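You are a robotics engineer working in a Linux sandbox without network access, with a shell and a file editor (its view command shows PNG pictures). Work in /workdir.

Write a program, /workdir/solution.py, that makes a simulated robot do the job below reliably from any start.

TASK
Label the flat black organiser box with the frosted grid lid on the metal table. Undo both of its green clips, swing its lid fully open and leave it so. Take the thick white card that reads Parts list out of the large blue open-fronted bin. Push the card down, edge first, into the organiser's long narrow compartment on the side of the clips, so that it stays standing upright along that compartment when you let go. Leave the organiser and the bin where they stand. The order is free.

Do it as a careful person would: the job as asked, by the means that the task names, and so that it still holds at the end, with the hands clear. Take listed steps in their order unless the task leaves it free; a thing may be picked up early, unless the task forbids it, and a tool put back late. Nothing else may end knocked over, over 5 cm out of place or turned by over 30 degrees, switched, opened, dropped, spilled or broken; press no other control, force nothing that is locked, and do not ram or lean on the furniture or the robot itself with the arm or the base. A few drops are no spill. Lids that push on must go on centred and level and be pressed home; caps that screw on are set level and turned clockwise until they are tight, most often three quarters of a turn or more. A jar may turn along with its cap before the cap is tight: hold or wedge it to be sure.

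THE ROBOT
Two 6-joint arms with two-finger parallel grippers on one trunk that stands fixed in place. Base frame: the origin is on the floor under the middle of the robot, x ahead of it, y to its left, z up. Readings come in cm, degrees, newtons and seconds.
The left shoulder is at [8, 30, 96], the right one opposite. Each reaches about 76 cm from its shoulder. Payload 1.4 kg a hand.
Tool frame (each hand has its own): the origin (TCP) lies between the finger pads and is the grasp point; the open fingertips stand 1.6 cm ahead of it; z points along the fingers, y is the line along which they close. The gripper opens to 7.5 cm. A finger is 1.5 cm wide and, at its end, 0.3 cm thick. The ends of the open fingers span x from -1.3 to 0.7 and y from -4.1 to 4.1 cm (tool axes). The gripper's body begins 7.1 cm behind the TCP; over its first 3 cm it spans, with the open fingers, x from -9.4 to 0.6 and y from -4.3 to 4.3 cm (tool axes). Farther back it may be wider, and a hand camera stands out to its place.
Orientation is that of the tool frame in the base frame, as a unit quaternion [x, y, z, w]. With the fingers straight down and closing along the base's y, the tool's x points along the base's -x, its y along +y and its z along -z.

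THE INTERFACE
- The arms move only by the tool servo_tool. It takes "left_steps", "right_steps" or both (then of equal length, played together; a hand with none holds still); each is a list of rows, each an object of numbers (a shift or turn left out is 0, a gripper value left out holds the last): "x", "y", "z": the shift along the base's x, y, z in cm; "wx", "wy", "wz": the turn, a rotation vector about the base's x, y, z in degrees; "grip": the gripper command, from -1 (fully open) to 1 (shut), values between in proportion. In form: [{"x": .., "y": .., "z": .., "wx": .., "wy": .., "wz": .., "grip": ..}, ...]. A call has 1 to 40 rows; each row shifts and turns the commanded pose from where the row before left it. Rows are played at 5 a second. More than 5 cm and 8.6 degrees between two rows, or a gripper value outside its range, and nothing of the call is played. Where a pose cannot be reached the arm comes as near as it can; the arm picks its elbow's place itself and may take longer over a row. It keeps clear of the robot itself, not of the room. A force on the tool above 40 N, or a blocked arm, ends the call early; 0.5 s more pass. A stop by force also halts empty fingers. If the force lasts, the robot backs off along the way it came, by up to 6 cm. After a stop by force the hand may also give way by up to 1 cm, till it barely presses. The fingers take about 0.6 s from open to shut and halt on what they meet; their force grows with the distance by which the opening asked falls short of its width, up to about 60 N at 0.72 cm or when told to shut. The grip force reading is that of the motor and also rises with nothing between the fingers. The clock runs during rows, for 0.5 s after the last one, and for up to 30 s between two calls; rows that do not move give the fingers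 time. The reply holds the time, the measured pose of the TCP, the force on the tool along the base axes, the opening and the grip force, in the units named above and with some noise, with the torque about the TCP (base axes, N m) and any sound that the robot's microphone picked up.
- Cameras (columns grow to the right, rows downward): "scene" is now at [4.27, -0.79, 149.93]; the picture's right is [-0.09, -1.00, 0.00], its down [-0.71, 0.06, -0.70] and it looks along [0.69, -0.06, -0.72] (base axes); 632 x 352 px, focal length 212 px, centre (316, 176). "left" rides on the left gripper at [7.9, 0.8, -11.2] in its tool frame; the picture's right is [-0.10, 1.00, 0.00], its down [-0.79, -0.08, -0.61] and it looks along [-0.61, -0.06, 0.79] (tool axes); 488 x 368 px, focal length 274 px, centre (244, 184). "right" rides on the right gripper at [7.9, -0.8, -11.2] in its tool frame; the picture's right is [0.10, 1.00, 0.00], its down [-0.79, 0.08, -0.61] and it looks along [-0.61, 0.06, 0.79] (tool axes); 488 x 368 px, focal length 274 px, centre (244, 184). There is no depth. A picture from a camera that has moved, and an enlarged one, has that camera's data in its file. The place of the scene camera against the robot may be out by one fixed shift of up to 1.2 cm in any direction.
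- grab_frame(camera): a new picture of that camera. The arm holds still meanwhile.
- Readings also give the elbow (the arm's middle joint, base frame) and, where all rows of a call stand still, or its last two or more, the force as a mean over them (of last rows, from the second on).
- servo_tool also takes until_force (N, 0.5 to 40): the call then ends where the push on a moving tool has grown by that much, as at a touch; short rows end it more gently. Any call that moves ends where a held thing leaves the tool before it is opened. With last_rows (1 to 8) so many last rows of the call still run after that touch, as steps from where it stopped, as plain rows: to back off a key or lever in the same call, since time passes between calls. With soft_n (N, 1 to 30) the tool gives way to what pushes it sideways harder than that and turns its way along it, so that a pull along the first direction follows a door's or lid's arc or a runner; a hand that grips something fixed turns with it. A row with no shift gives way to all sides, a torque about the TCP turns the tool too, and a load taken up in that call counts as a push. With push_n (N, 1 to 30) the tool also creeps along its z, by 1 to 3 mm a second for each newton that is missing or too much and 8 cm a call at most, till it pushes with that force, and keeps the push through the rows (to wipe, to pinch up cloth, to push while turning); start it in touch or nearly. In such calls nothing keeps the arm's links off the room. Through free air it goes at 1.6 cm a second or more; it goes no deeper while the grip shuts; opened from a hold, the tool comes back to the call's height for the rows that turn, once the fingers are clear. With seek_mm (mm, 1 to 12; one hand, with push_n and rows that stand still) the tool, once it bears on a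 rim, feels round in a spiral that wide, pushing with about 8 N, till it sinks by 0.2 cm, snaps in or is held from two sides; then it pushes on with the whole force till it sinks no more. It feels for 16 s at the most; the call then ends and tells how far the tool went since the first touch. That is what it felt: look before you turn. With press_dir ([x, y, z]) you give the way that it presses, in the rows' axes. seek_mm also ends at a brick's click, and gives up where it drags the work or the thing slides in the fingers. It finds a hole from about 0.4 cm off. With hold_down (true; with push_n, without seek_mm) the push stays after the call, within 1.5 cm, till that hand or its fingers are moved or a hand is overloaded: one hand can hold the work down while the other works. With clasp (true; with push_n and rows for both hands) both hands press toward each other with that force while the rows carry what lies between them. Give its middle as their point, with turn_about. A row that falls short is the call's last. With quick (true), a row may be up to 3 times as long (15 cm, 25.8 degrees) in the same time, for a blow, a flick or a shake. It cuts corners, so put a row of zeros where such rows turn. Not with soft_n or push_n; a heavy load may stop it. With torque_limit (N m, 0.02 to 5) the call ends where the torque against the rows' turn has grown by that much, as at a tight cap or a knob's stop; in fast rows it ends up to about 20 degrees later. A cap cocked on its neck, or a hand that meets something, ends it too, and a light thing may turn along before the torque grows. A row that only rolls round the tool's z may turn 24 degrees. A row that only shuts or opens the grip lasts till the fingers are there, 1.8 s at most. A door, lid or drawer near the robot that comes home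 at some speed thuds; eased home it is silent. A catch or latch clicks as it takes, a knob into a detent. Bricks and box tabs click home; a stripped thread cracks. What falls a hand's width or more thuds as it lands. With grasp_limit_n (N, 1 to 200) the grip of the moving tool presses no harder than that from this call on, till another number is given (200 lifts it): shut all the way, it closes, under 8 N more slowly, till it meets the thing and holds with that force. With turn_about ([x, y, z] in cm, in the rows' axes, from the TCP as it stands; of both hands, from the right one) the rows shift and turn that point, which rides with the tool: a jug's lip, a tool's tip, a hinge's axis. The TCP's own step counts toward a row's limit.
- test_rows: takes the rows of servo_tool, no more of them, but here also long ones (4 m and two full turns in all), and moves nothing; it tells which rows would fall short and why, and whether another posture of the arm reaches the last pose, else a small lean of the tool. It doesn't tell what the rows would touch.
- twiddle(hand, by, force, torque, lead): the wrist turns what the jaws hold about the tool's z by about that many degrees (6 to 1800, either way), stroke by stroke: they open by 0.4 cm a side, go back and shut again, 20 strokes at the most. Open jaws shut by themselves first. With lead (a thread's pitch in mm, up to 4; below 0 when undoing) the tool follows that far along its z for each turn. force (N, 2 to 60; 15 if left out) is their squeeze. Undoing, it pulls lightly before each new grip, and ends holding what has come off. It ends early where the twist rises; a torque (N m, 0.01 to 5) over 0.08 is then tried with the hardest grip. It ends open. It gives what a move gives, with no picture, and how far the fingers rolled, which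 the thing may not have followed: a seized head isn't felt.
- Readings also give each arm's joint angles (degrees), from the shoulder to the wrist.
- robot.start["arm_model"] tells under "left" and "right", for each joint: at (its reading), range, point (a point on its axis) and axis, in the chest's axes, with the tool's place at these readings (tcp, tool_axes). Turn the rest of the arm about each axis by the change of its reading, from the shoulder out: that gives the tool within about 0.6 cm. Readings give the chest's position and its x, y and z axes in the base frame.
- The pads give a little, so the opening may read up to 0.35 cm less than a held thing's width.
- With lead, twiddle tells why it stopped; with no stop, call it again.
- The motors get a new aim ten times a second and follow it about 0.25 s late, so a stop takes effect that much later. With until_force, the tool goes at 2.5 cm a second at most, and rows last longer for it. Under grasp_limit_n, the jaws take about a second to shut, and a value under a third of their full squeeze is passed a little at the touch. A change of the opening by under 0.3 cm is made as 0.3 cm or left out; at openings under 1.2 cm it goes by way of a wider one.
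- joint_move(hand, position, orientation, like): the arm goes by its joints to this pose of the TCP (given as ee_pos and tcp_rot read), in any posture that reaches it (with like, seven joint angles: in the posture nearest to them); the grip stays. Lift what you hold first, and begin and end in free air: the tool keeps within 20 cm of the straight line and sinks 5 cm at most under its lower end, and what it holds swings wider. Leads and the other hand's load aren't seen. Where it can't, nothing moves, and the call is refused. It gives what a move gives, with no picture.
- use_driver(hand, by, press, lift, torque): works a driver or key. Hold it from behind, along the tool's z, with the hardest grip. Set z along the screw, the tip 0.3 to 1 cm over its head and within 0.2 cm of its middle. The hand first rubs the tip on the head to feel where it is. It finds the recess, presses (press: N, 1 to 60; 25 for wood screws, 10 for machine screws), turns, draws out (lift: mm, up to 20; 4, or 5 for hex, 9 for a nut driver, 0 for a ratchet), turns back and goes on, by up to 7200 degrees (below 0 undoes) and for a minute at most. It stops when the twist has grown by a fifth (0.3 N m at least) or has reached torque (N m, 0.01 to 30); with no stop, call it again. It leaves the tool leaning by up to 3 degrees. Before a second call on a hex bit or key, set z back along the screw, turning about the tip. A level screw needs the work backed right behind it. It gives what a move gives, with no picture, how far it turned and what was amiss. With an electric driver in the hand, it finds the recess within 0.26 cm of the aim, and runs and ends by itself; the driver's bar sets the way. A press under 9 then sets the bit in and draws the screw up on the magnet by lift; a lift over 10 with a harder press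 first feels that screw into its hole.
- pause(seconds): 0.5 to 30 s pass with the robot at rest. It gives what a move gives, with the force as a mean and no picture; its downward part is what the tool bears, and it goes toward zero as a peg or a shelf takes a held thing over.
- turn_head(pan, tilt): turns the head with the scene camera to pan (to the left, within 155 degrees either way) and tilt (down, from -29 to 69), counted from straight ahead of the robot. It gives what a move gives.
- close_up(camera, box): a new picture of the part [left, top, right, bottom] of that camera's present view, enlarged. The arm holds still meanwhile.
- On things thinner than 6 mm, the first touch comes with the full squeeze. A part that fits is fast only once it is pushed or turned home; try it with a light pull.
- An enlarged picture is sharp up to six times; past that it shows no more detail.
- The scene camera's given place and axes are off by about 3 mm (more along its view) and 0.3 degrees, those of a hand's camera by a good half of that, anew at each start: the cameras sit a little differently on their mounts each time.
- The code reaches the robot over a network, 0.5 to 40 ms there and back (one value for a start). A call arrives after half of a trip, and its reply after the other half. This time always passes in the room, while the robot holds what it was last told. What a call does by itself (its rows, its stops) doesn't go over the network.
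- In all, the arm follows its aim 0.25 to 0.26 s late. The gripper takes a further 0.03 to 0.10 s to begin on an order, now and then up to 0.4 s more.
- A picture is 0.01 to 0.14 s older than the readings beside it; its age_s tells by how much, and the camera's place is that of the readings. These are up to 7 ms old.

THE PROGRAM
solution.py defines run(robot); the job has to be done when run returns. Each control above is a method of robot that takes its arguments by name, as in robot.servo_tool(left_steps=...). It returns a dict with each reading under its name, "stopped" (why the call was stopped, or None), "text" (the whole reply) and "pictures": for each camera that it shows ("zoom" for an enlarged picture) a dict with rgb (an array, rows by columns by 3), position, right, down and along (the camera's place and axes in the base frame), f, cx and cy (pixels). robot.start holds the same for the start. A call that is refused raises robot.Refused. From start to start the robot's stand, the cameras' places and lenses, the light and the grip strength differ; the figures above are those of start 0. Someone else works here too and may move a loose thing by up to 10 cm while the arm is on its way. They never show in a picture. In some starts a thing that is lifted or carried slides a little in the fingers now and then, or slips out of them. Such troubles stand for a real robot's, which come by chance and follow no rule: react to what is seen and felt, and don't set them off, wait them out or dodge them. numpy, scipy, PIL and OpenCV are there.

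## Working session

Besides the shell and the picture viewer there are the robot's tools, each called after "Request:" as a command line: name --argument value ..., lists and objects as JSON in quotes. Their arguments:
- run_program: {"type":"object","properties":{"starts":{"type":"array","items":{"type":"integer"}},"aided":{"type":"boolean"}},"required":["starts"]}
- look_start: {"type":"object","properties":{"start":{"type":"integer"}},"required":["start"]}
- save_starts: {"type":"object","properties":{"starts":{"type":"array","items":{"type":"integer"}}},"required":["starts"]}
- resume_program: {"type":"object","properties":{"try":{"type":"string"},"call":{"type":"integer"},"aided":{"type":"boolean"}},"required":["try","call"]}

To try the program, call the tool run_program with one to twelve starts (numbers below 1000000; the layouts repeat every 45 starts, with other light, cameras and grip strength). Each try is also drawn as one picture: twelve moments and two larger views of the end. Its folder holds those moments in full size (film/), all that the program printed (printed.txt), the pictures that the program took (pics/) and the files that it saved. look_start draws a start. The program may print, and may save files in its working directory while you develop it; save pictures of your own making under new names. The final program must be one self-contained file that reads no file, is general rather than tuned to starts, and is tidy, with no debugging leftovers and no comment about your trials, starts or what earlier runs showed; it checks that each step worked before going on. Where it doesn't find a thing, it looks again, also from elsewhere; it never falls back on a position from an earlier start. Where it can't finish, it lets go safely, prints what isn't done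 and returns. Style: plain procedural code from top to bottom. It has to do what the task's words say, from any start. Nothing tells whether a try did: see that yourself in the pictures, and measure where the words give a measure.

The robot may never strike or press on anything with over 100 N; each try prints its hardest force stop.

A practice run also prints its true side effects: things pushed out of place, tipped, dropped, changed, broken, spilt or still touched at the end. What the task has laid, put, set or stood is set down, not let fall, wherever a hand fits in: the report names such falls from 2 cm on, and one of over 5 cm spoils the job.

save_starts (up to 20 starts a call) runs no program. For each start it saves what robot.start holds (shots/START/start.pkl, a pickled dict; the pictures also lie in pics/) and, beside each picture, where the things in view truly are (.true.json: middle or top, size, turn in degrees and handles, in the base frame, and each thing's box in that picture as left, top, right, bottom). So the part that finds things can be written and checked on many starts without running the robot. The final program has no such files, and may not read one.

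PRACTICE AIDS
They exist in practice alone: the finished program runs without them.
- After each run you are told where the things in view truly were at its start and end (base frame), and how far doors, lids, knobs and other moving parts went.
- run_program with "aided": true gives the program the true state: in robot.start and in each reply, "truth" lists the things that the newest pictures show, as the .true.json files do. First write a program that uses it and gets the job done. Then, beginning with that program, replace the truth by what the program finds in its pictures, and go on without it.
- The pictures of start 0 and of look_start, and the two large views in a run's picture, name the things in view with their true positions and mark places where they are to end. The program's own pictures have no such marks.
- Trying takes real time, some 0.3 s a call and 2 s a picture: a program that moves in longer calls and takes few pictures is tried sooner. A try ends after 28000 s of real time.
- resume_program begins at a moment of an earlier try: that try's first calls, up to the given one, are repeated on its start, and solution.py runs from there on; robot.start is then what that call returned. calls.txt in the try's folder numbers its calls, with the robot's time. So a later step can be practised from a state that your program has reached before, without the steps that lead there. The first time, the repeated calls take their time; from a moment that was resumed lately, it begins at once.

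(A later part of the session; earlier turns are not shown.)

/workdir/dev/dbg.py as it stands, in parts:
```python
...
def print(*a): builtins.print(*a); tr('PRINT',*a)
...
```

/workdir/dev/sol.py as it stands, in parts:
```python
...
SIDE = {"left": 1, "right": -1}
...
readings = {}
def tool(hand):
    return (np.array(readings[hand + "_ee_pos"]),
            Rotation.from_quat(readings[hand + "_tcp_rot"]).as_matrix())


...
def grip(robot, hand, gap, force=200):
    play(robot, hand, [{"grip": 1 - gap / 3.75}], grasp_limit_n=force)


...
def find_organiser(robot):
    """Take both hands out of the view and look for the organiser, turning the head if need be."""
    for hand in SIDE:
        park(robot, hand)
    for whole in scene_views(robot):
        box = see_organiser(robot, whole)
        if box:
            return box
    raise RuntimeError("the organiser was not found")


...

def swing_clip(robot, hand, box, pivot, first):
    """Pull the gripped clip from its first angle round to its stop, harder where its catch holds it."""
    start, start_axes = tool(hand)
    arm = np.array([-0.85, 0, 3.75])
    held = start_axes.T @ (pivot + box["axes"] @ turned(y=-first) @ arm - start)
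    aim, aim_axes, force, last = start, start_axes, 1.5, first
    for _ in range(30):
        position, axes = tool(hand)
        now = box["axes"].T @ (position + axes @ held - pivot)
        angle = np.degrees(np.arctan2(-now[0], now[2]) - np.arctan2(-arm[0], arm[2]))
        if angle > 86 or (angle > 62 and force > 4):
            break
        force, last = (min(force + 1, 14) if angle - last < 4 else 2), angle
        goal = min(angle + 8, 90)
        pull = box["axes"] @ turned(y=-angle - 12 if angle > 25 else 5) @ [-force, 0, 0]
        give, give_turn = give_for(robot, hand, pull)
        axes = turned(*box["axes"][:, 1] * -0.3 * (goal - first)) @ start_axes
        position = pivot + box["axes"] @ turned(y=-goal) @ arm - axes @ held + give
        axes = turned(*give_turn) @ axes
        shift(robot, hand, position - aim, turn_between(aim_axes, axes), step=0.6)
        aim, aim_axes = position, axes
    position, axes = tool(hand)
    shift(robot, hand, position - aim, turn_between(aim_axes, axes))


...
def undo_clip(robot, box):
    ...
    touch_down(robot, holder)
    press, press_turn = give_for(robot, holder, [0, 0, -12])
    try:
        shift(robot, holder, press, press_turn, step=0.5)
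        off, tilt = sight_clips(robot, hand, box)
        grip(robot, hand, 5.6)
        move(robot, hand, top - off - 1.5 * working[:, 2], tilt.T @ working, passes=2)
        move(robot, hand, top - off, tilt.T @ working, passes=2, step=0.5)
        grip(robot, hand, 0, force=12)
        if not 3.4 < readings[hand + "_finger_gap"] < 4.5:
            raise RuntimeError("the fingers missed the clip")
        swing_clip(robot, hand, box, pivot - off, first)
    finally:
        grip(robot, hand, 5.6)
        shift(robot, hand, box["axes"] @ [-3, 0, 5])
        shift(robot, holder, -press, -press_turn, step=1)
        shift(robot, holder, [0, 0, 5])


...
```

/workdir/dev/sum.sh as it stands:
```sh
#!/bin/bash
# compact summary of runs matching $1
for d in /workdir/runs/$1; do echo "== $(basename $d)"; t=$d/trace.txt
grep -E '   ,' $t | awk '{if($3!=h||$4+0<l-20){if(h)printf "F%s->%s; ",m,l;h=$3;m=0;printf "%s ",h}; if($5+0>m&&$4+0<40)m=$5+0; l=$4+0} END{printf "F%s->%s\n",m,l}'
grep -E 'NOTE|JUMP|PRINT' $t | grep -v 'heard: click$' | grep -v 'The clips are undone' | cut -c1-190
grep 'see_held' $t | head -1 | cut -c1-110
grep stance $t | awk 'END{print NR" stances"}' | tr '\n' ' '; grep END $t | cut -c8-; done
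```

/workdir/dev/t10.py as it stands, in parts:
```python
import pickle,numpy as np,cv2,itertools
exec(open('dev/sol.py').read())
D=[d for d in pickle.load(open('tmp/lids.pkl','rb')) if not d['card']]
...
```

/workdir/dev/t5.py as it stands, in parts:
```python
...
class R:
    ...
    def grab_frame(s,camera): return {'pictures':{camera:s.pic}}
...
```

View /workdir/tmp/m.png

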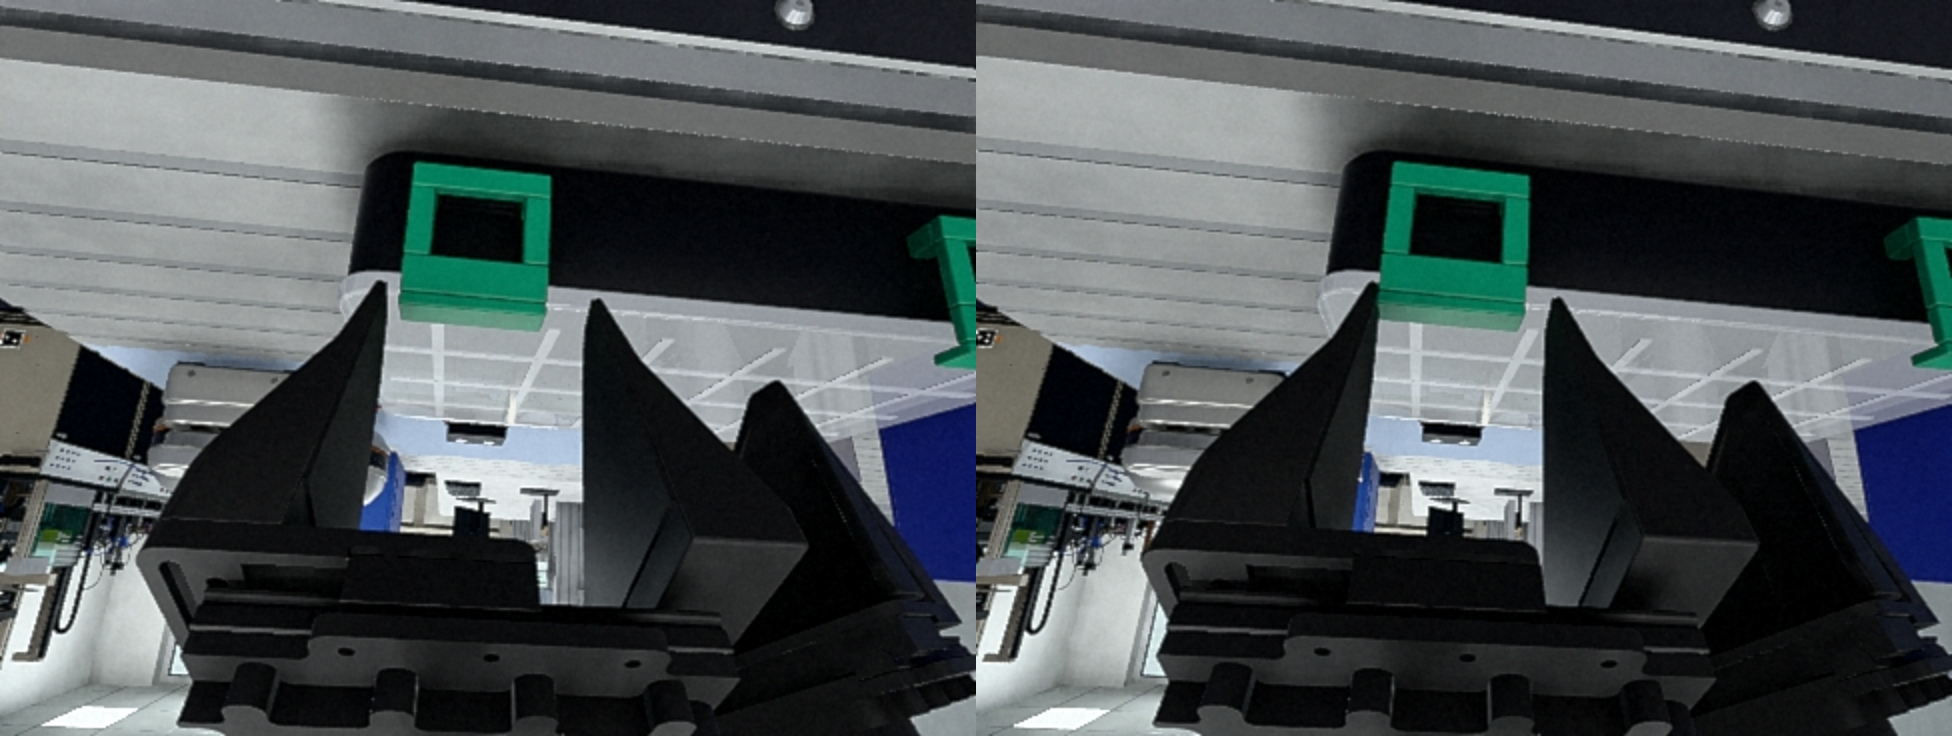

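```bash
cd /workdir; cat > solution.py <<'EOF'
def run(robot):
    for f in (12, 18, 24):
        r = robot.servo_tool(right_steps=[{"grip": 1.0}], grasp_limit_n=f)
        print(f, r["right_finger_gap"], r["right_finger_force"], r["time"], r["right_ee_pos"], r["right_force"])
    robot.grab_frame(camera="right")
EOF
```

```text
(no output)
```

Request:
resume_program --try "047_start70" --call 29

```text
start 70: the program ran to its end; ended at 41 s after 4 calls; force stops 0; side effects: organiser lid is still touched; organiser clip is still touched; picture: runs/049_start70/film.png
truly, at the start (base frame, cm): near organiser front clip middle [40.7, -13.0, 89.3], turned to 0.0 degrees (shut 0.0, open 75.0); near organiser rear clip middle [40.7, 3.0, 89.3], turned to 0.0 degrees (shut 0.0, open 75.0); near organiser lid middle [48.6, -5.0, 90.4], turned to -0.0 degrees (shut 0.0, open 105.0); parts manual middle [51.0, 18.9, 93.6], turned -90.0 degrees; stacking bin middle [51.0, 27.0, 91.2], turned -90.0 degrees; parts organiser middle [49.0, -5.0, 87.5], turned 0.0 degrees; front pull cord middle [68.7, -12.5, 86.1]; lid pull block middle [73.5, -11.2, 86.8], turned -90.0 degrees; waffle iron lid middle [79.5, -29.6, 92.5], turned to -0.0 degrees (shut 0.0, open 100.0); waffle iron middle [79.9, -29.6, 87.7], turned -90.0 degrees; rear pull cord middle [75.5, -11.0, 86.2]; browning dial middle [80.5, -29.6, 95.4], turned to 0.0 degrees (shut 0.0, open 240.0); paper towel middle [82.8, -29.0, 85.0], its own corners [[65.8, -18.0, 85.0], [65.8, -40.0, 85.0], [99.8, -40.0, 85.0], [99.8, -18.0, 85.0]], 100% lying open; round flask middle [71.8, 44.5, 91.8], turned -90.0 degrees; control cabinet door middle [38.0, 42.1, 47.0], turned to 0.0 degrees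 (shut 0.0, open 115.0)
truly, at the end (base frame, cm): near organiser front clip middle [40.7, -13.0, 89.3], turned to 0.7 degrees (shut 0.0, open 75.0); near organiser rear clip middle [40.7, 3.0, 89.3], turned to 0.0 degrees (shut 0.0, open 75.0); near organiser lid middle [48.6, -5.0, 90.4], turned to -0.0 degrees (shut 0.0, open 105.0); parts manual middle [51.0, 18.9, 93.6], turned -90.0 degrees; near organiser compartment top [45.3, -5.0, 85.4], turned 0.0 degrees; parts organiser middle [49.0, -5.0, 87.5], turned 0.0 degrees; front pull cord middle [68.7, -12.5, 86.1]; stacking bin middle [51.0, 27.0, 91.2], turned -90.0 degrees; lid pull block middle [73.5, -11.2, 86.8], turned -90.0 degrees; rear pull cord middle [75.5, -11.0, 86.2]; batter tub middle [80.8, 13.7, 89.5], turned -90.0 degrees; paper towel middle [85.4, -6.9, 85.1], its own corners [[66.0, 6.6, 85.2], [66.0, -20.4, 85.1], [104.9, -20.3, 85.0], [104.6, 6.6, 85.4]], 100% lying open; waffle iron lid middle [79.5, -29.6, 92.5], turned to -0.0 degrees (shut 0.0, open 100.0); waffle iron middle [79.9, -29.6, 87.7], turned -90.0 degrees; browning dial middle [80.5, -29.6, 95.4], turned to 0.0 degrees (shut 0.0, open 240.0)
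truly, parts that move: near organiser front clip turns from 0 (shut) to 75 (open) degrees: 0 at the start, 0 to 0.7 on the way, 0.7 at the end; near organiser rear clip turns from 0 (shut) to 75 (open) degrees: 0 at the start, 0 to 0 on the way, 0 at the end; near organiser lid turns from 0 (shut) to 105 (open) degrees: -0 at the start, -0 to -0 on the way, -0 at the end; waffle iron lid turns from 0 (shut) to 100 (open) degrees: -0 at the start, -0 to -0 on the way, -0 at the end; browning dial turns from 0 (shut) to 240 (open) degrees: 0 at the start, 0 to 0 on the way, 0 at the end; control cabinet door turns from 0 (shut) to 115 (open) degrees: 0 at the start, 0 to 0 on the way, 0 at the end
12 4.72 7.6 38.5 [40.18, -12.58, 92.22] [-4.6, -2.5, 5.1]
18 4.26 13.7 39.8 [40.15, -12.74, 92.23] [-4.5, -2.8, 4.9]
24 3.98 21.8 40.5 [40.17, -12.91, 92.25] [-2.5, 0.8, 7.7]
```

```bash
cd /workdir; python3 - <<'EOF'
s=open('dev/sol.py').read()
s=s.replace('''def swing_clip(robot, hand, box, pivot, first):''','''def grip_clip(robot, hand):
    """Hold the clip lightly, so that it can turn in the fingers; a short squeeze centres a hand that sticks."""
    grip(robot, hand, 0, force=12)
    if readings[hand + "_finger_gap"] > 4.2:
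        grip(robot, hand, 0, force=24)
        grip(robot, hand, 0, force=12)
    if not 3.4 < readings[hand + "_finger_gap"] < 4.5:
        raise RuntimeError("the fingers missed the clip")


def swing_clip(robot, hand, box, pivot, first):''')
s=s.replace('''        grip(robot, hand, 0, force=12)
        if not 3.4 < readings[hand + "_finger_gap"] < 4.5:
            raise RuntimeError("the fingers missed the clip")
        swing_clip(''','''        grip_clip(robot, hand)
        swing_clip(''')
s=s.replace('''    """Take both hands out of the view and look for the organiser, turning the head if need be."""
    for hand in SIDE:
''','''    """Take the hands out of the view, the nearer one first, and look for the organiser."""
    for hand in sorted(SIDE, key=lambda name: tool(name)[0][0]):
''')
open('dev/sol.py','w').write(s)
EOF
grep -n "grip_clip" dev/sol.py; ls runs | awk -F_ '{print $1}' | uniq -c | tail -22; ls runs/*start89 runs/*start57 | head -40
```

```text
512:def grip_clip(robot, hand):
580:        grip_clip(robot, hand)
      6 028
      3 029
      1 030
      6 031
     12 032
      1 033
      3 034
      4 035
      6 036
      1 037
      1 038
      1 039
      1 040
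      1 041
      6 042
     12 043
     12 044
      5 045
      1 046
      5 047
      1 048
      1 049
runs/032_start57:
calls.txt
film
film.png
log.pkl
pics
printed.txt
solution.py
trace.txt

runs/044_start89:
calls.txt
film
film.png
pics
printed.txt
solution.py

runs/045_start89:
calls.txt
film
film.png
log.pkl
pics
printed.txt
solution.py
trace.txt
```

View /workdir/runs/044_start89/film.png

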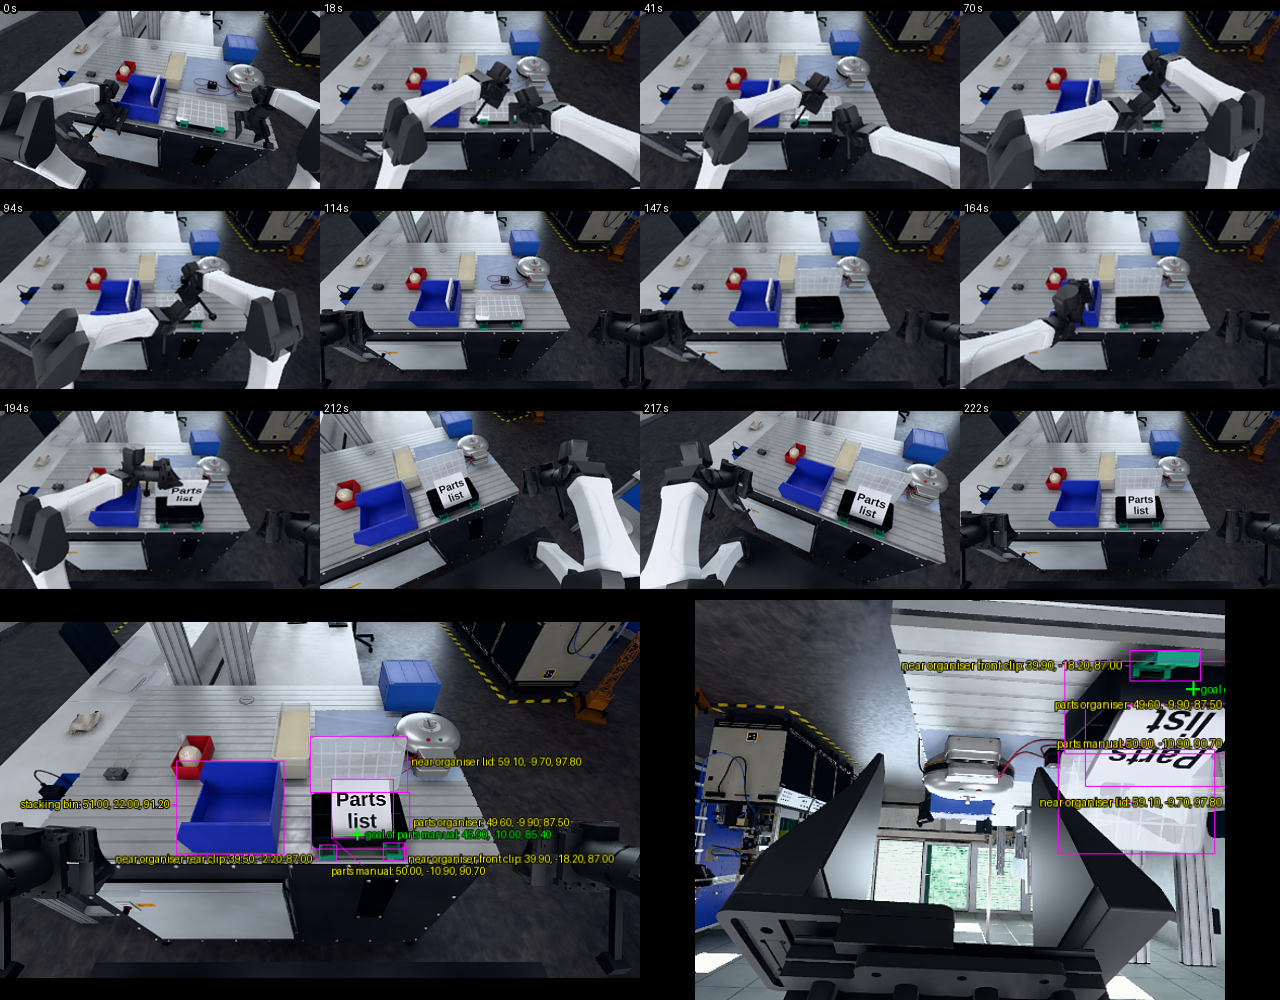

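```bash
cd /workdir; cat runs/044_start89/printed.txt; echo; cat runs/032_start57/printed.txt; echo; for s in 70 83 47 52; do for d in runs/*_start$s; do echo $d; cat $d/printed.txt | head -8 | cut -c1-200; done; done; grep -E "   \.|PRINT|stance|JUMP|NOTE" runs/045_start89/trace.txt | cut -c1-200 | tail -50
```

```text
Looking again: the left hand was stopped: stopped in row 2 (left hand): the held thing left the tool; the commanded pose is now the measured one
Looking again: the left hand was stopped: stopped in row 3 (left hand): the held thing left the tool; the commanded pose is now the measured one
Looking again: no card was found standing in the bin
Looking again: no card was found standing in the bin
Not done: stand the card in the organiser (no tries are left).

Looking again: the left hand was stopped: stopped in row 1 (left hand): the held thing left the tool; the commanded pose is now the measured one
Looking again: the left hand was stopped: stopped in row 2 (left hand): the held thing left the tool; the commanded pose is now the measured one
Looking again: the left hand was stopped: stopped in row 6 (left hand): the held thing left the tool; the commanded pose is now the measured one
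Looking again: no card was found standing in the bin
Looking again: no card was found standing in the bin
Not done: stand the card in the organiser (no tries are left).

runs/043_start70
Looking again: the left hand was stopped: stopped in row 3 (left hand): the held thing left the tool; the commanded pose is now the measured one
The clips are undone, the lid is open and the card stands in the organiser.
runs/047_start70
Looking again: the fingers missed the clip
Looking again: the fingers missed the clip
Looking again: the left hand was stopped: stopped in row 5 (right hand): the arm was blocked; the commanded pose is now the measured one
The clips are undone, the lid is open and the card stands in the organiser.
runs/048_start70
time: 33.0
left_ee_pos: [45.09, -0.97, 92.14]
left_tcp_rot: [0.292, 0.936, -0.059, 0.188]
left_force: [0.0, -0.7, 12.8]
left_ft_torque: [0.05, -0.05, 0.05]
left_finger_gap: 0.0
left_finger_force: 42.2
left_joint angles: [38.5, 41.4, 0.0, 61.9, 54.1, 91.4, 3.5]
runs/049_start70
12 4.72 7.6 38.5 [40.18, -12.58, 92.22] [-4.6, -2.5, 5.1]
18 4.26 13.7 39.8 [40.15, -12.74, 92.23] [-4.5, -2.8, 4.9]
24 3.98 21.8 40.5 [40.17, -12.91, 92.25] [-2.5, 0.8, 7.7]
runs/044_start83
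Looking again: the left hand was stopped: stopped in row 2 (left hand): the held thing left the tool; the commanded pose is now the measured one
The clips are undone, the lid is open and the card stands in the organiser.
runs/045_start83
The clips are undone, the lid is open and the card stands in the organiser.
runs/031_start47
Looking again: the left hand was stopped: stopped in row 6 (left hand): the held thing left the tool; the commanded pose is now the measured one
The clips are undone, the lid is open and the card stands in the organiser.
runs/032_start52
Looking again: the left hand was stopped: stopped in row 6 (left hand): the held thing left the tool; the commanded pose is now the measured one
The clips are undone, the lid is open and the card stands in the organiser.
  148    . [26.78, 38.24, 104.55] 7.5 | card [51.0, 13.9, 93.6] -90.0 0 [85.4, 101.9] [-34, -38, 0, 123, 55, 66, -24] | bin [51.0, 22.0, 91.2] -90.0
  150    . [32.99, 14.15, 108.3] 7.5 | card [51.0, 13.9, 93.6] -90.0 0 [85.4, 101.9] [39, -11, 0, 96, 61, 113, 31] | bin [51.0, 22.0, 91.2] -90.0
  152    . [37.76, 14.18, 107.1] 7.5 | card [51.0, 13.9, 93.6] -90.0 0 [85.4, 101.9] [33, -3, 0, 92, 57, 111, 27] | bin [51.0, 22.0, 91.2] -90.0
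  153    . [38.01, 14.09, 107.23] 7.5 | card [51.0, 13.9, 93.6] -90.0 0 [85.4, 101.9] [33, -3, 0, 92, 56, 111, 26] | bin [51.0, 22.0, 91.2] -90.0
  154    . [40.31, 14.07, 101.78] 7.5 | card [51.0, 13.9, 93.6] -90.0 0 [85.4, 101.9] [40, -17, 0, 146, -27, 128, 9] | bin [51.0, 22.0, 91.2] -90.0
  156    . [39.88, 14.2, 101.01] 7.5 | card [51.0, 13.9, 93.6] -90.0 0 [85.4, 101.9] [41, -17, 0, 147, -27, 130, 9] | bin [51.0, 22.0, 91.2] -90.0
  156    . [39.86, 14.18, 101.0] 5.51 | card [51.0, 13.9, 93.6] -90.0 0 [85.4, 101.9] [41, -17, 0, 147, -27, 130, 9] | bin [51.0, 22.0, 91.2] -90.0
  158    . [47.67, 14.33, 97.89] 5.51 | card [51.0, 13.9, 93.6] -90.0 0 [85.4, 101.9] [31, 3, 0, 138, -38, 120, 7] | bin [51.0, 22.0, 91.2] -90.0
  159    . [48.17, 14.22, 98.58] 5.51 | card [51.0, 13.9, 93.6] -90.0 0 [85.4, 101.9] [31, 3, 0, 137, -39, 120, 7] | bin [51.0, 22.0, 91.2] -90.0
  160    . [48.23, 14.15, 98.61] 1.16 | card [51.0, 14.1, 93.7] -90.0 0 [85.4, 101.9] [31, 3, 0, 137, -39, 120, 7] | bin [51.0, 22.0, 91.2] -90.0
  161    . [48.47, 13.92, 100.51] 1.16 | card [51.3, 13.9, 95.5] -90.0 0 [87.2, 103.7] [31, 1, 0, 134, -34, 120, 7] | bin [51.0, 22.0, 91.2] -90.0
  163    . [48.3, 14.12, 102.53] 1.16 | card [51.1, 14.0, 97.5] -90.0 0 [89.3, 105.8] [30, -2, 0, 132, -29, 120, 7] | bin [51.0, 22.0, 91.2] -90.0
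  164    . [48.61, 14.07, 114.68] 1.16 | card [51.4, 14.0, 109.7] -90.0 0 [101.4, 117.9] [30, -7, 0, 108, 0, 120, 7] | bin [51.0, 22.0, 91.2] -90.0
  166    . [46.64, 3.46, 114.86] 1.16 | card [48.3, 0.5, 109.8] -134.0 0 [101.6, 118.1] [28, -2, 0, 103, -1, 74, 1] | bin [51.0, 22.0, 91.2] -90.0
  168    . [46.09, -7.7, 108.9] 1.16 | card [45.7, -12.1, 103.4] -178.0 5 [95.1, 111.7] [29, 25, 0, 84, -3, 31, -13] | bin [51.0, 22.0, 91.2] -90.0
  171    . [45.73, -7.64, 108.04] 1.16 | card [45.4, -11.8, 102.4] -179.0 6 [93.9, 110.9] [29, 25, 0, 83, 1, 31, -16] | bin [51.0, 22.0, 91.2] -90.0
  173    . [46.66, -6.44, 105.75] 1.16 | card [45.6, -11.0, 100.2] -180.0 1 [92.0, 108.5] [26, 28, 0, 87, -8, 27, -10] | bin [51.0, 22.0, 91.2] -90.0
  174 JUMP parts manual [45.6, -11.0, 100.2] -> [45.9, -10.9, 93.6] 180.0 0 L [46.99, -6.36, 105.79] R [26.85, -38.13, 103.71]
  174 NOTE ['stand_card'] stopped in row 1 (left hand): the held thing left the tool; the commanded pose is now the measured one
  174    . [46.99, -6.36, 105.79] 0.0 | card [45.9, -10.9, 93.6] 180.0 0 [85.4, 101.9] [26, 28, 0, 87, -10, 26, -9] | bin [51.0, 22.0, 91.2] -90.0
  176    . [46.96, -6.4, 105.78] 1.8 | card [45.9, -10.9, 93.6] 180.0 0 [85.4, 101.9] [26, 28, 0, 87, -10, 26, -9] | bin [51.0, 22.0, 91.2] -90.0
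  176    . [46.96, -6.4, 105.78] 2.6 | card [45.9, -10.9, 93.6] 180.0 0 [85.4, 101.9] [26, 28, 0, 87, -10, 26, -9] | bin [51.0, 22.0, 91.2] -90.0
  177    . [46.96, -6.4, 105.78] 7.5 | card [45.9, -10.9, 93.6] 180.0 0 [85.4, 101.9] [26, 28, 0, 87, -10, 26, -9] | bin [51.0, 22.0, 91.2] -90.0
  178    . [47.08, -6.49, 112.88] 7.5 | card [45.9, -10.9, 93.6] 180.0 0 [85.4, 101.9] [26, 28, 0, 71, 8, 26, -9] | bin [51.0, 22.0, 91.2] -90.0
  180 PRINT Looking again: the left hand was stopped: stopped in row 1 (left hand): the held thing left the tool; the commanded pose is now the measured one
  185 stance [-3.36 -0.86  0.42] [-0.09 -0.16 -0.91] | card [45.9, -10.9, 93.6] 180.0 0 [85.4, 101.9]
  185 PRINT The clips are undone, the lid is open and the card stands in the organiser.
```

```bash
cd /workdir; cat dev/sol.py dev/dbg.py > solution.py
```

```text
(no output)
```

Request:
run_program --starts '[47,52,57,70,83,89]' --aided true

```text
start 47: the program ran to its end; ended at 219 s after 196 calls; force stops 0; side effects: none; picture: runs/050_start47/film.png
truly, at the start (base frame, cm): near organiser front clip middle [45.7, -18.0, 89.3], turned to 0.0 degrees (shut 0.0, open 75.0); near organiser rear clip middle [45.7, -2.0, 89.3], turned to 0.0 degrees (shut 0.0, open 75.0); near organiser lid middle [53.6, -10.0, 90.4], turned to -0.0 degrees (shut 0.0, open 105.0); parts manual middle [56.0, 13.9, 93.6], turned -90.0 degrees; near organiser compartment top [50.3, -10.0, 85.4], turned 0.0 degrees; parts organiser middle [54.0, -10.0, 87.5], turned 0.0 degrees; stacking bin middle [56.0, 22.0, 91.2], turned -90.0 degrees; front pull cord middle [73.7, -17.5, 86.1]; lid pull block middle [78.5, -16.2, 86.8], turned -90.0 degrees; rear pull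 cord middle [80.5, -16.0, 86.2]; cabinet latch middle [42.6, 59.7, 59.5], turned to -0.0 degrees (shut 0.0, open 90.0); control cabinet door middle [43.0, 37.1, 47.0], turned to 0.0 degrees (shut 0.0, open 115.0)
truly, at the end (base frame, cm): near organiser front clip middle [44.6, -18.1, 87.0], turned to 75.0 degrees (shut 0.0, open 75.0); near organiser rear clip middle [44.4, -2.1, 87.0], turned to 75.0 degrees (shut 0.0, open 75.0); near organiser lid middle [63.9, -9.9, 97.8], turned to 105.0 degrees (shut 0.0, open 105.0); parts manual middle [50.5, -10.6, 93.6], turned -180.0 degrees; near organiser compartment top [50.6, -10.0, 85.4], turned 1.0 degrees; stacking bin middle [56.0, 22.0, 91.2], turned -90.0 degrees; parts organiser middle [54.3, -10.0, 87.5], turned 1.0 degrees
truly, parts that move: near organiser front clip turns from 0 (shut) to 75 (open) degrees: 0 at the start, 0 to 75 on the way, 75 at the end; near organiser rear clip turns from 0 (shut) to 75 (open) degrees: 0 at the start, 0 to 75 on the way, 75 at the end; near organiser lid turns from 0 (shut) to 105 (open) degrees: -0 at the start, -0 to 105 on the way, 105 at the end; cabinet latch turns from 0 (shut) to 90 (open) degrees: -0 at the start, -0 to -0 on the way, -0 at the end; control cabinet door turns from 0 (shut) to 115 (open) degrees: 0 at the start, 0 to 0 on the way, 0 at the end; waffle iron lid turns from 0 (shut) to 100 (open) degrees: -0 at the start, -0 to -0 on the way, -0 at the end; browning dial turns from 0 (shut) to 240 (open) degrees: 0 at the start, 0 to 0 on the way, 0 at the end
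Looking again: the left hand was stopped: stopped in row 6 (left hand): the held thing left the tool; the commanded pose is now the measured one
The clips are undone, the lid is open and the card stands in the organiser.

start 52: the program ran to its end; ended at 191 s after 166 calls; force stops 0; side effects: none; picture: runs/050_start52/film.png
truly, at the start (base frame, cm): near organiser front clip middle [45.7, -18.0, 89.3], turned to 0.0 degrees (shut 0.0, open 75.0); near organiser rear clip middle [45.7, -2.0, 89.3], turned to 0.0 degrees (shut 0.0, open 75.0); near organiser lid middle [53.6, -10.0, 90.4], turned to -0.0 degrees (shut 0.0, open 105.0); parts manual middle [56.0, 13.9, 93.6], turned -90.0 degrees; near organiser compartment top [50.3, -10.0, 85.4], turned 0.0 degrees; parts organiser middle [54.0, -10.0, 87.5], turned 0.0 degrees; stacking bin middle [56.0, 22.0, 91.2], turned -90.0 degrees; front pull cord middle [73.7, -17.5, 86.1]; lid pull block middle [78.5, -16.2, 86.8], turned -90.0 degrees; rear pull cord middle [80.5, -16.0, 86.2]; cabinet latch middle [42.6, 59.7, 59.5], turned to -0.0 degrees (shut 0.0, open 90.0); control cabinet door middle [43.0, 37.1, 47.0], turned to 0.0 degrees (shut 0.0, open 115.0)
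truly, at the end (base frame, cm): near organiser front clip middle [45.2, -18.1, 87.0], turned to 75.0 degrees (shut 0.0, open 75.0); near organiser rear clip middle [44.7, -2.1, 87.0], turned to 75.0 degrees (shut 0.0, open 75.0); near organiser lid middle [64.3, -9.5, 97.8], turned to 105.0 degrees (shut 0.0, open 105.0); parts manual middle [51.1, -10.3, 93.6], turned -179.0 degrees; near organiser compartment top [51.0, -9.9, 85.4], turned 2.0 degrees; stacking bin middle [56.0, 22.0, 91.2], turned -90.0 degrees; parts organiser middle [54.7, -9.8, 87.5], turned 2.0 degrees
truly, parts that move: near organiser front clip turns from 0 (shut) to 75 (open) degrees: 0 at the start, 0 to 75 on the way, 75 at the end; near organiser rear clip turns from 0 (shut) to 75 (open) degrees: 0 at the start, 0 to 75 on the way, 75 at the end; near organiser lid turns from 0 (shut) to 105 (open) degrees: -0 at the start, -0 to 105 on the way, 105 at the end; cabinet latch turns from 0 (shut) to 90 (open) degrees: -0 at the start, -0 to -0 on the way, -0 at the end; control cabinet door turns from 0 (shut) to 115 (open) degrees: 0 at the start, 0 to 0 on the way, 0 at the end; waffle iron lid turns from 0 (shut) to 100 (open) degrees: -0 at the start, -0 to -0 on the way, -0 at the end; browning dial turns from 0 (shut) to 240 (open) degrees: 0 at the start, 0 to 0 on the way, 0 at the end
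The clips are undone, the lid is open and the card stands in the organiser.

start 57: the program ran to its end; ended at 196 s after 174 calls; force stops 0; side effects: none; picture: runs/050_start57/film.png
truly, at the start (base frame, cm): near organiser front clip middle [45.7, -18.0, 89.3], turned to 0.0 degrees (shut 0.0, open 75.0); near organiser rear clip middle [45.7, -2.0, 89.3], turned to 0.0 degrees (shut 0.0, open 75.0); near organiser lid middle [53.6, -10.0, 90.4], turned to -0.0 degrees (shut 0.0, open 105.0); parts manual middle [56.0, 13.9, 93.6], turned -90.0 degrees; near organiser compartment top [50.3, -10.0, 85.4], turned 0.0 degrees; parts organiser middle [54.0, -10.0, 87.5], turned 0.0 degrees; stacking bin middle [56.0, 22.0, 91.2], turned -90.0 degrees; front pull cord middle [73.7, -17.5, 86.1]; lid pull block middle [78.5, -16.2, 86.8], turned -90.0 degrees; cabinet latch middle [42.6, 59.7, 59.5], turned to -0.0 degrees (shut 0.0, open 90.0); rear pull cord middle [80.5, -16.0, 86.2]; control cabinet door middle [43.0, 37.1, 47.0], turned to 0.0 degrees (shut 0.0, open 115.0)
truly, at the end (base frame, cm): near organiser front clip middle [44.3, -18.0, 87.0], turned to 75.0 degrees (shut 0.0, open 75.0); near organiser rear clip middle [44.4, -2.0, 87.0], turned to 75.0 degrees (shut 0.0, open 75.0); near organiser lid middle [63.7, -10.0, 97.8], turned to 105.0 degrees (shut 0.0, open 105.0); parts manual middle [50.9, -10.3, 93.6], turned -180.0 degrees; near organiser compartment top [50.5, -10.0, 85.4], turned 0.0 degrees; stacking bin middle [56.0, 22.0, 91.2], turned -90.0 degrees; parts organiser middle [54.2, -10.0, 87.5], turned 0.0 degrees
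truly, parts that move: near organiser front clip turns from 0 (shut) to 75 (open) degrees: 0 at the start, 0 to 75 on the way, 75 at the end; near organiser rear clip turns from 0 (shut) to 75 (open) degrees: 0 at the start, 0 to 75 on the way, 75 at the end; near organiser lid turns from 0 (shut) to 105 (open) degrees: -0 at the start, -0 to 105 on the way, 105 at the end; cabinet latch turns from 0 (shut) to 90 (open) degrees: -0 at the start, -0 to -0 on the way, -0 at the end; control cabinet door turns from 0 (shut) to 115 (open) degrees: 0 at the start, 0 to 0 on the way, 0 at the end; waffle iron lid turns from 0 (shut) to 100 (open) degrees: -0 at the start, -0 to -0 on the way, -0 at the end; browning dial turns from 0 (shut) to 240 (open) degrees: 0 at the start, 0 to 0 on the way, 0 at the end
The clips are undone, the lid is open and the card stands in the organiser.

start 70: the program ran to its end; ended at 197 s after 175 calls; force stops 0; side effects: none; picture: runs/050_start70/film.png
truly, at the start (base frame, cm): near organiser front clip middle [40.7, -13.0, 89.3], turned to 0.0 degrees (shut 0.0, open 75.0); near organiser rear clip middle [40.7, 3.0, 89.3], turned to 0.0 degrees (shut 0.0, open 75.0); near organiser lid middle [48.6, -5.0, 90.4], turned to -0.0 degrees (shut 0.0, open 105.0); parts manual middle [51.0, 18.9, 93.6], turned -90.0 degrees; stacking bin middle [51.0, 27.0, 91.2], turned -90.0 degrees; parts organiser middle [49.0, -5.0, 87.5], turned 0.0 degrees; front pull cord middle [68.7, -12.5, 86.1]; lid pull block middle [73.5, -11.2, 86.8], turned -90.0 degrees; waffle iron lid middle [79.5, -29.6, 92.5], turned to -0.0 degrees (shut 0.0, open 100.0); waffle iron middle [79.9, -29.6, 87.7], turned -90.0 degrees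; rear pull cord middle [75.5, -11.0, 86.2]; browning dial middle [80.5, -29.6, 95.4], turned to 0.0 degrees (shut 0.0, open 240.0); paper towel middle [82.8, -29.0, 85.0], its own corners [[65.8, -18.0, 85.0], [65.8, -40.0, 85.0], [99.8, -40.0, 85.0], [99.8, -18.0, 85.0]], 100% lying open; round flask middle [71.8, 44.5, 91.8], turned -90.0 degrees; control cabinet door middle [38.0, 42.1, 47.0], turned to 0.0 degrees (shut 0.0, open 115.0)
truly, at the end (base frame, cm): near organiser front clip middle [40.8, -12.9, 87.0], turned to 75.0 degrees (shut 0.0, open 75.0); near organiser rear clip middle [40.4, 3.1, 87.0], turned to 75.0 degrees (shut 0.0, open 75.0); near organiser lid middle [60.0, -4.4, 97.8], turned to 105.0 degrees (shut 0.0, open 105.0); parts manual middle [47.2, -5.2, 93.6], turned -178.0 degrees; near organiser compartment top [46.8, -4.7, 85.4], turned 1.0 degrees; stacking bin middle [51.0, 27.0, 91.2], turned -90.0 degrees; parts organiser middle [50.4, -4.7, 87.5], turned 1.0 degrees
truly, parts that move: near organiser front clip turns from 0 (shut) to 75 (open) degrees: 0 at the start, 0 to 75 on the way, 75 at the end; near organiser rear clip turns from 0 (shut) to 75 (open) degrees: 0 at the start, 0 to 75 on the way, 75 at the end; near organiser lid turns from 0 (shut) to 105 (open) degrees: -0 at the start, -0 to 105 on the way, 105 at the end; waffle iron lid turns from 0 (shut) to 100 (open) degrees: -0 at the start, -0 to -0 on the way, -0 at the end; browning dial turns from 0 (shut) to 240 (open) degrees: 0 at the start, 0 to 0 on the way, 0 at the end; control cabinet door turns from 0 (shut) to 115 (open) degrees: 0 at the start, 0 to 0 on the way, 0 at the end
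The clips are undone, the lid is open and the card stands in the organiser.

start 83: the program ran to its end; ended at 184 s after 168 calls; force stops 0; side effects: none; picture: runs/050_start83/film.png
truly, at the start (base frame, cm): near organiser front clip middle [40.7, -18.0, 89.3], turned to 0.0 degrees (shut 0.0, open 75.0); near organiser rear clip middle [40.7, -2.0, 89.3], turned to 0.0 degrees (shut 0.0, open 75.0); near organiser lid middle [48.6, -10.0, 90.4], turned to -0.0 degrees (shut 0.0, open 105.0); parts manual middle [51.0, 13.9, 93.6], turned -90.0 degrees; parts organiser middle [49.0, -10.0, 87.5], turned 0.0 degrees; stacking bin middle [51.0, 22.0, 91.2], turned -90.0 degrees; front pull cord middle [68.7, -17.5, 86.1]; lid pull block middle [73.5, -16.2, 86.8], turned -90.0 degrees; rear pull cord middle [75.5, -16.0, 86.2]; waffle iron lid middle [79.5, -34.6, 92.5], turned to -0.0 degrees (shut 0.0, open 100.0); waffle iron middle [79.9, -34.6, 87.7], turned -90.0 degrees; browning dial middle [80.5, -34.6, 95.4], turned to 0.0 degrees (shut 0.0, open 240.0); cabinet latch middle [37.6, 59.7, 59.5], turned to -0.0 degrees (shut 0.0, open 90.0); round flask middle [71.8, 39.5, 91.8], turned -90.0 degrees; control cabinet door middle [38.0, 37.1, 47.0], turned to 0.0 degrees (shut 0.0, open 115.0); paper towel middle [82.8, -34.0, 85.0], its own corners [[65.8, -23.0, 85.0], [65.8, -45.0, 85.0], [99.8, -45.0, 85.0], [99.8, -23.0, 85.0]], 100% lying open
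truly, at the end (base frame, cm): near organiser front clip middle [39.4, -18.0, 87.0], turned to 75.0 degrees (shut 0.0, open 75.0); near organiser rear clip middle [39.4, -2.0, 87.0], turned to 75.0 degrees (shut 0.0, open 75.0); near organiser lid middle [58.8, -10.0, 97.8], turned to 105.0 degrees (shut 0.0, open 105.0); parts manual middle [46.1, -10.6, 93.6], turned -180.0 degrees; near organiser compartment top [45.6, -10.0, 85.4], turned 0.0 degrees; stacking bin middle [51.0, 22.0, 91.2], turned -90.0 degrees; parts organiser middle [49.3, -10.0, 87.5], turned 0.0 degrees
truly, parts that move: near organiser front clip turns from 0 (shut) to 75 (open) degrees: 0 at the start, 0 to 75 on the way, 75 at the end; near organiser rear clip turns from 0 (shut) to 75 (open) degrees: 0 at the start, 0 to 75 on the way, 75 at the end; near organiser lid turns from 0 (shut) to 105 (open) degrees: -0 at the start, -0 to 105 on the way, 105 at the end; waffle iron lid turns from 0 (shut) to 100 (open) degrees: -0 at the start, -0 to -0 on the way, -0 at the end; browning dial turns from 0 (shut) to 240 (open) degrees: 0 at the start, 0 to 0 on the way, 0 at the end; cabinet latch turns from 0 (shut) to 90 (open) degrees: -0 at the start, -0 to -0 on the way, -0 at the end; control cabinet door turns from 0 (shut) to 115 (open) degrees: 0 at the start, 0 to 0 on the way, 0 at the end
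The clips are undone, the lid is open and the card stands in the organiser.

start 89: the program ran to its end; ended at 190 s after 172 calls; force stops 0; side effects: none; picture: runs/050_start89/film.png
truly, at the start (base frame, cm): near organiser front clip middle [40.7, -18.0, 89.3], turned to 0.0 degrees (shut 0.0, open 75.0); near organiser rear clip middle [40.7, -2.0, 89.3], turned to 0.0 degrees (shut 0.0, open 75.0); near organiser lid middle [48.6, -10.0, 90.4], turned to -0.0 degrees (shut 0.0, open 105.0); parts manual middle [51.0, 13.9, 93.6], turned -90.0 degrees; parts organiser middle [49.0, -10.0, 87.5], turned 0.0 degrees; stacking bin middle [51.0, 22.0, 91.2], turned -90.0 degrees; front pull cord middle [68.7, -17.5, 86.1]; lid pull block middle [73.5, -16.2, 86.8], turned -90.0 degrees; rear pull cord middle [75.5, -16.0, 86.2]; waffle iron lid middle [79.5, -34.6, 92.5], turned to -0.0 degrees (shut 0.0, open 100.0); waffle iron middle [79.9, -34.6, 87.7], turned -90.0 degrees; browning dial middle [80.5, -34.6, 95.4], turned to 0.0 degrees (shut 0.0, open 240.0); cabinet latch middle [37.6, 59.7, 59.5], turned to -0.0 degrees (shut 0.0, open 90.0); round flask middle [71.8, 39.5, 91.8], turned -90.0 degrees; control cabinet door middle [38.0, 37.1, 47.0], turned to 0.0 degrees (shut 0.0, open 115.0); paper towel middle [82.8, -34.0, 85.0], its own corners [[65.8, -23.0, 85.0], [65.8, -45.0, 85.0], [99.8, -45.0, 85.0], [99.8, -23.0, 85.0]], 100% lying open
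truly, at the end (base frame, cm): near organiser front clip middle [39.6, -18.1, 87.0], turned to 75.0 degrees (shut 0.0, open 75.0); near organiser rear clip middle [39.4, -2.1, 87.0], turned to 75.0 degrees (shut 0.0, open 75.0); near organiser lid middle [58.9, -9.9, 97.8], turned to 105.0 degrees (shut 0.0, open 105.0); parts manual middle [46.4, -10.7, 93.6], turned -179.0 degrees; near organiser compartment top [45.6, -10.0, 85.4], turned 1.0 degrees; stacking bin middle [51.0, 22.0, 91.2], turned -90.0 degrees; parts organiser middle [49.3, -10.0, 87.5], turned 1.0 degrees
truly, parts that move: near organiser front clip turns from 0 (shut) to 75 (open) degrees: 0 at the start, 0 to 75 on the way, 75 at the end; near organiser rear clip turns from 0 (shut) to 75 (open) degrees: 0 at the start, 0 to 75 on the way, 75 at the end; near organiser lid turns from 0 (shut) to 105 (open) degrees: -0 at the start, -0 to 105 on the way, 105 at the end; waffle iron lid turns from 0 (shut) to 100 (open) degrees: -0 at the start, -0 to -0 on the way, -0 at the end; browning dial turns from 0 (shut) to 240 (open) degrees: 0 at the start, 0 to 0 on the way, 0 at the end; cabinet latch turns from 0 (shut) to 90 (open) degrees: -0 at the start, -0 to -0 on the way, -0 at the end; control cabinet door turns from 0 (shut) to 115 (open) degrees: 0 at the start, 0 to 0 on the way, 0 at the end
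The clips are undone, the lid is open and the card stands in the organiser.
```

```bash
cd /workdir; dev/sum.sh '050_*'; grep -E "   [,;_]|find_org" runs/050_start70/trace.txt | sed -E 's/^ *([0-9]+) +([^ ]+).*org (\[[^]]*\]) ([-0-9.]+).*/\1 \2 \3 \4/' | awk '{k=$2" "$3" "$4" "$5" "$6; if(k!=p)print; p=k}'; grep "   ," runs/050_start70/trace.txt | cut -c1-120
```

```text
== 050_start47
left F6->78; right F5.5->83
  166 NOTE ['move_card'] stopped in row 6 (left hand): the held thing left the tool; the commanded pose is now the measured one
  173 PRINT Looking again: the left hand was stopped: stopped in row 6 (left hand): the held thing left the tool; the commanded pose is now the measured one
  199 see_held_card moved in hand [ 0.45  1.37 -0.35] [-1.14  3.4  -0.88]
5 stances ND | org [54.3, -10.0, 87.5] 1.0 0 clips 75.0 75.0 lid 105.0 bin [56.0, 22.0, 91.2] -90.0 card [50.5, -10.6, 93.6] -180.0 0 [85.4, 101.9]
== 050_start52
left F6->75; right F7.5->83
  171 see_held_card moved in hand [ 0.33  1.11 -1.06] [-0.94  4.12  0.29]
5 stances ND | org [54.7, -9.8, 87.5] 2.0 0 clips 75.0 75.0 lid 105.0 bin [56.0, 22.0, 91.2] -90.0 card [51.1, -10.3, 93.6] -179.0 0 [85.4, 101.9]
== 050_start57
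left F5->84; right F6->86
  177 see_held_card moved in hand [-0.71 -0.55  0.12] [-0.22  2.09 -0.22]
5 stances ND | org [54.2, -10.0, 87.5] 0.0 0 clips 75.0 75.0 lid 105.0 bin [56.0, 22.0, 91.2] -90.0 card [50.9, -10.3, 93.6] -180.0 0 [85.4, 101.9]
== 050_start70
right F6.5->85; left F5->85
  178 see_held_card moved in hand [-0.75  0.06  1.14] [ 6.73 -2.49 -0.24]
5 stances ND | org [50.4, -4.7, 87.5] 1.0 0 clips 75.0 75.0 lid 105.0 bin [51.0, 27.0, 91.2] -90.0 card [47.2, -5.2, 93.6] -178.0 0 [85.4, 101.9]
== 050_start83
left F4->82; right F3->83
  166 see_held_card moved in hand [-0.02  0.24  0.41] [ 0.77 -0.75 -1.1 ]
5 stances ND | org [49.3, -10.0, 87.5] 0.0 0 clips 75.0 75.0 lid 105.0 bin [51.0, 22.0, 91.2] -90.0 card [46.1, -10.6, 93.6] -180.0 0 [85.4, 101.9]
== 050_start89
right F5.5->86; left F5->85
  171 see_held_card moved in hand [-0.11 -0.06  0.82] [ 5.61 -5.74 -0.75]
5 stances ND | org [49.3, -10.0, 87.5] 1.0 0 clips 75.0 75.0 lid 105.0 bin [51.0, 22.0, 91.2] -90.0 card [46.4, -10.7, 93.6] -179.0 0 [85.4, 101.9]
5 find_organiser [49.0, -5.0, 87.5] 0.0
17 _ [49.0, -5.0, 87.5] 0.0
40 , [49.0, -5.0, 87.5] 0.0
49 , [49.1, -5.0, 87.5] 0.0
50 , [49.1, -4.9, 87.5] 0.0
51 , [49.3, -4.9, 87.5] 0.0
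52 , [49.3, -4.8, 87.5] 0.0
52 , [49.3, -4.8, 87.5] 1.0
55 _ [49.8, -4.7, 87.5] 0.0
67 find_organiser [49.8, -4.7, 87.5] 0.0
79 _ [49.8, -4.7, 87.5] 0.0
98 , [49.8, -4.7, 87.5] 0.0
110 _ [49.8, -4.7, 87.5] 0.0
122 find_organiser [49.8, -4.7, 87.5] 0.0
122 ; [49.8, -4.7, 87.5] 0.0
134 ; [49.9, -4.7, 87.5] 0.0
135 ; [50.2, -4.7, 87.5] 1.0
136 ; [50.4, -4.7, 87.5] 1.0
147 ; [50.5, -4.7, 87.5] 1.0
148 ; [50.4, -4.7, 87.5] 1.0
157 find_organiser [50.4, -4.7, 87.5] 1.0
   40    , right 1 2.5 | clips 0.4 0.0 org [49.0, -5.0, 87.5] 0.0 0 [-4.7, -2.4, 4.9]
   42    , right 4 3.5 | clips 1.4 0.0 org [49.0, -5.0, 87.5] 0.0 0 [-0.4, -1.4, 4.9]
   43    , right 6 4.5 | clips 2.7 0.0 org [49.0, -5.0, 87.5] 0.0 0 [2.8, 1.0, 6.2]
   44    , right 6 5.5 | clips 3.4 0.0 org [49.0, -5.0, 87.5] 0.0 0 [4.3, 0.9, 7.7]
   45    , right 8 6.5 | clips 4.0 0.0 org [49.0, -5.0, 87.5] 0.0 0 [4.7, -0.1, 6.3]
   46    , right 22 2 | clips 16.9 0.0 org [49.0, -5.0, 87.5] 0.0 0 [2.3, -0.6, 5.7]
   47    , right 37 2 | clips 34.1 0.0 org [49.0, -5.0, 87.5] 0.0 0 [0.9, 3.0, 5.3]
   48    , right 55 2 | clips 53.0 0.0 org [49.0, -5.0, 87.5] 0.0 0 [-1.9, -1.0, 5.9]
   49    , right 77 2 | clips 75.0 0.0 org [49.1, -5.0, 87.5] 0.0 0 [-1.6, -0.8, 7.2]
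   50    , right 83 2 | clips 75.0 0.0 org [49.1, -4.9, 87.5] 0.0 0 [-7.9, -3.8, 12.6]
   51    , right 85 3 | clips 75.0 0.0 org [49.3, -4.9, 87.5] 0.0 0 [-8.8, -3.5, 12.5]
   52    , right 85 4 | clips 75.0 0.0 org [49.3, -4.8, 87.5] 0.0 0 [-9.4, -4.3, 13.1]
   52    , right 85 5 | clips 75.0 0.0 org [49.3, -4.8, 87.5] 1.0 0 [-9.3, -3.6, 15.0]
   98    , left 1 2.5 | clips 75.0 0.0 org [49.8, -4.7, 87.5] 0.0 0 [-0.8, 0.2, 1.5]
   99    , left 6 2 | clips 75.0 2.2 org [49.8, -4.7, 87.5] 0.0 0 [3.3, -0.1, 2.8]
  100    , left 7 3 | clips 75.0 4.2 org [49.8, -4.7, 87.5] 0.0 0 [5.5, -2.4, 3.5]
  101    , left 8 4 | clips 75.0 4.6 org [49.8, -4.7, 87.5] 0.0 0 [4.6, -2.0, 2.6]
  102    , left 12 5 | clips 75.0 7.0 org [49.8, -4.7, 87.5] 0.0 0 [6.4, -1.9, 2.5]
  103    , left 38 2 | clips 75.0 33.6 org [49.8, -4.7, 87.5] 0.0 0 [1.7, -1.9, 1.1]
  104    , left 62 2 | clips 75.0 57.5 org [49.8, -4.7, 87.5] 0.0 0 [3.8, -4.3, 2.1]
  105    , left 81 2 | clips 75.0 75.0 org [49.8, -4.7, 87.5] 0.0 0 [1.5, -2.6, 2.3]
  106    , left 84 3 | clips 75.0 75.0 org [49.8, -4.7, 87.5] 0.0 0 [-1.7, 0.6, 5.2]
  107    , left 85 4 | clips 75.0 75.0 org [49.8, -4.7, 87.5] 0.0 0 [-1.8, -1.5, 7.7]
  108    , left 85 5 | clips 75.0 75.0 org [49.8, -4.7, 87.5] 0.0 0 [-3.7, -0.5, 8.3]
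```

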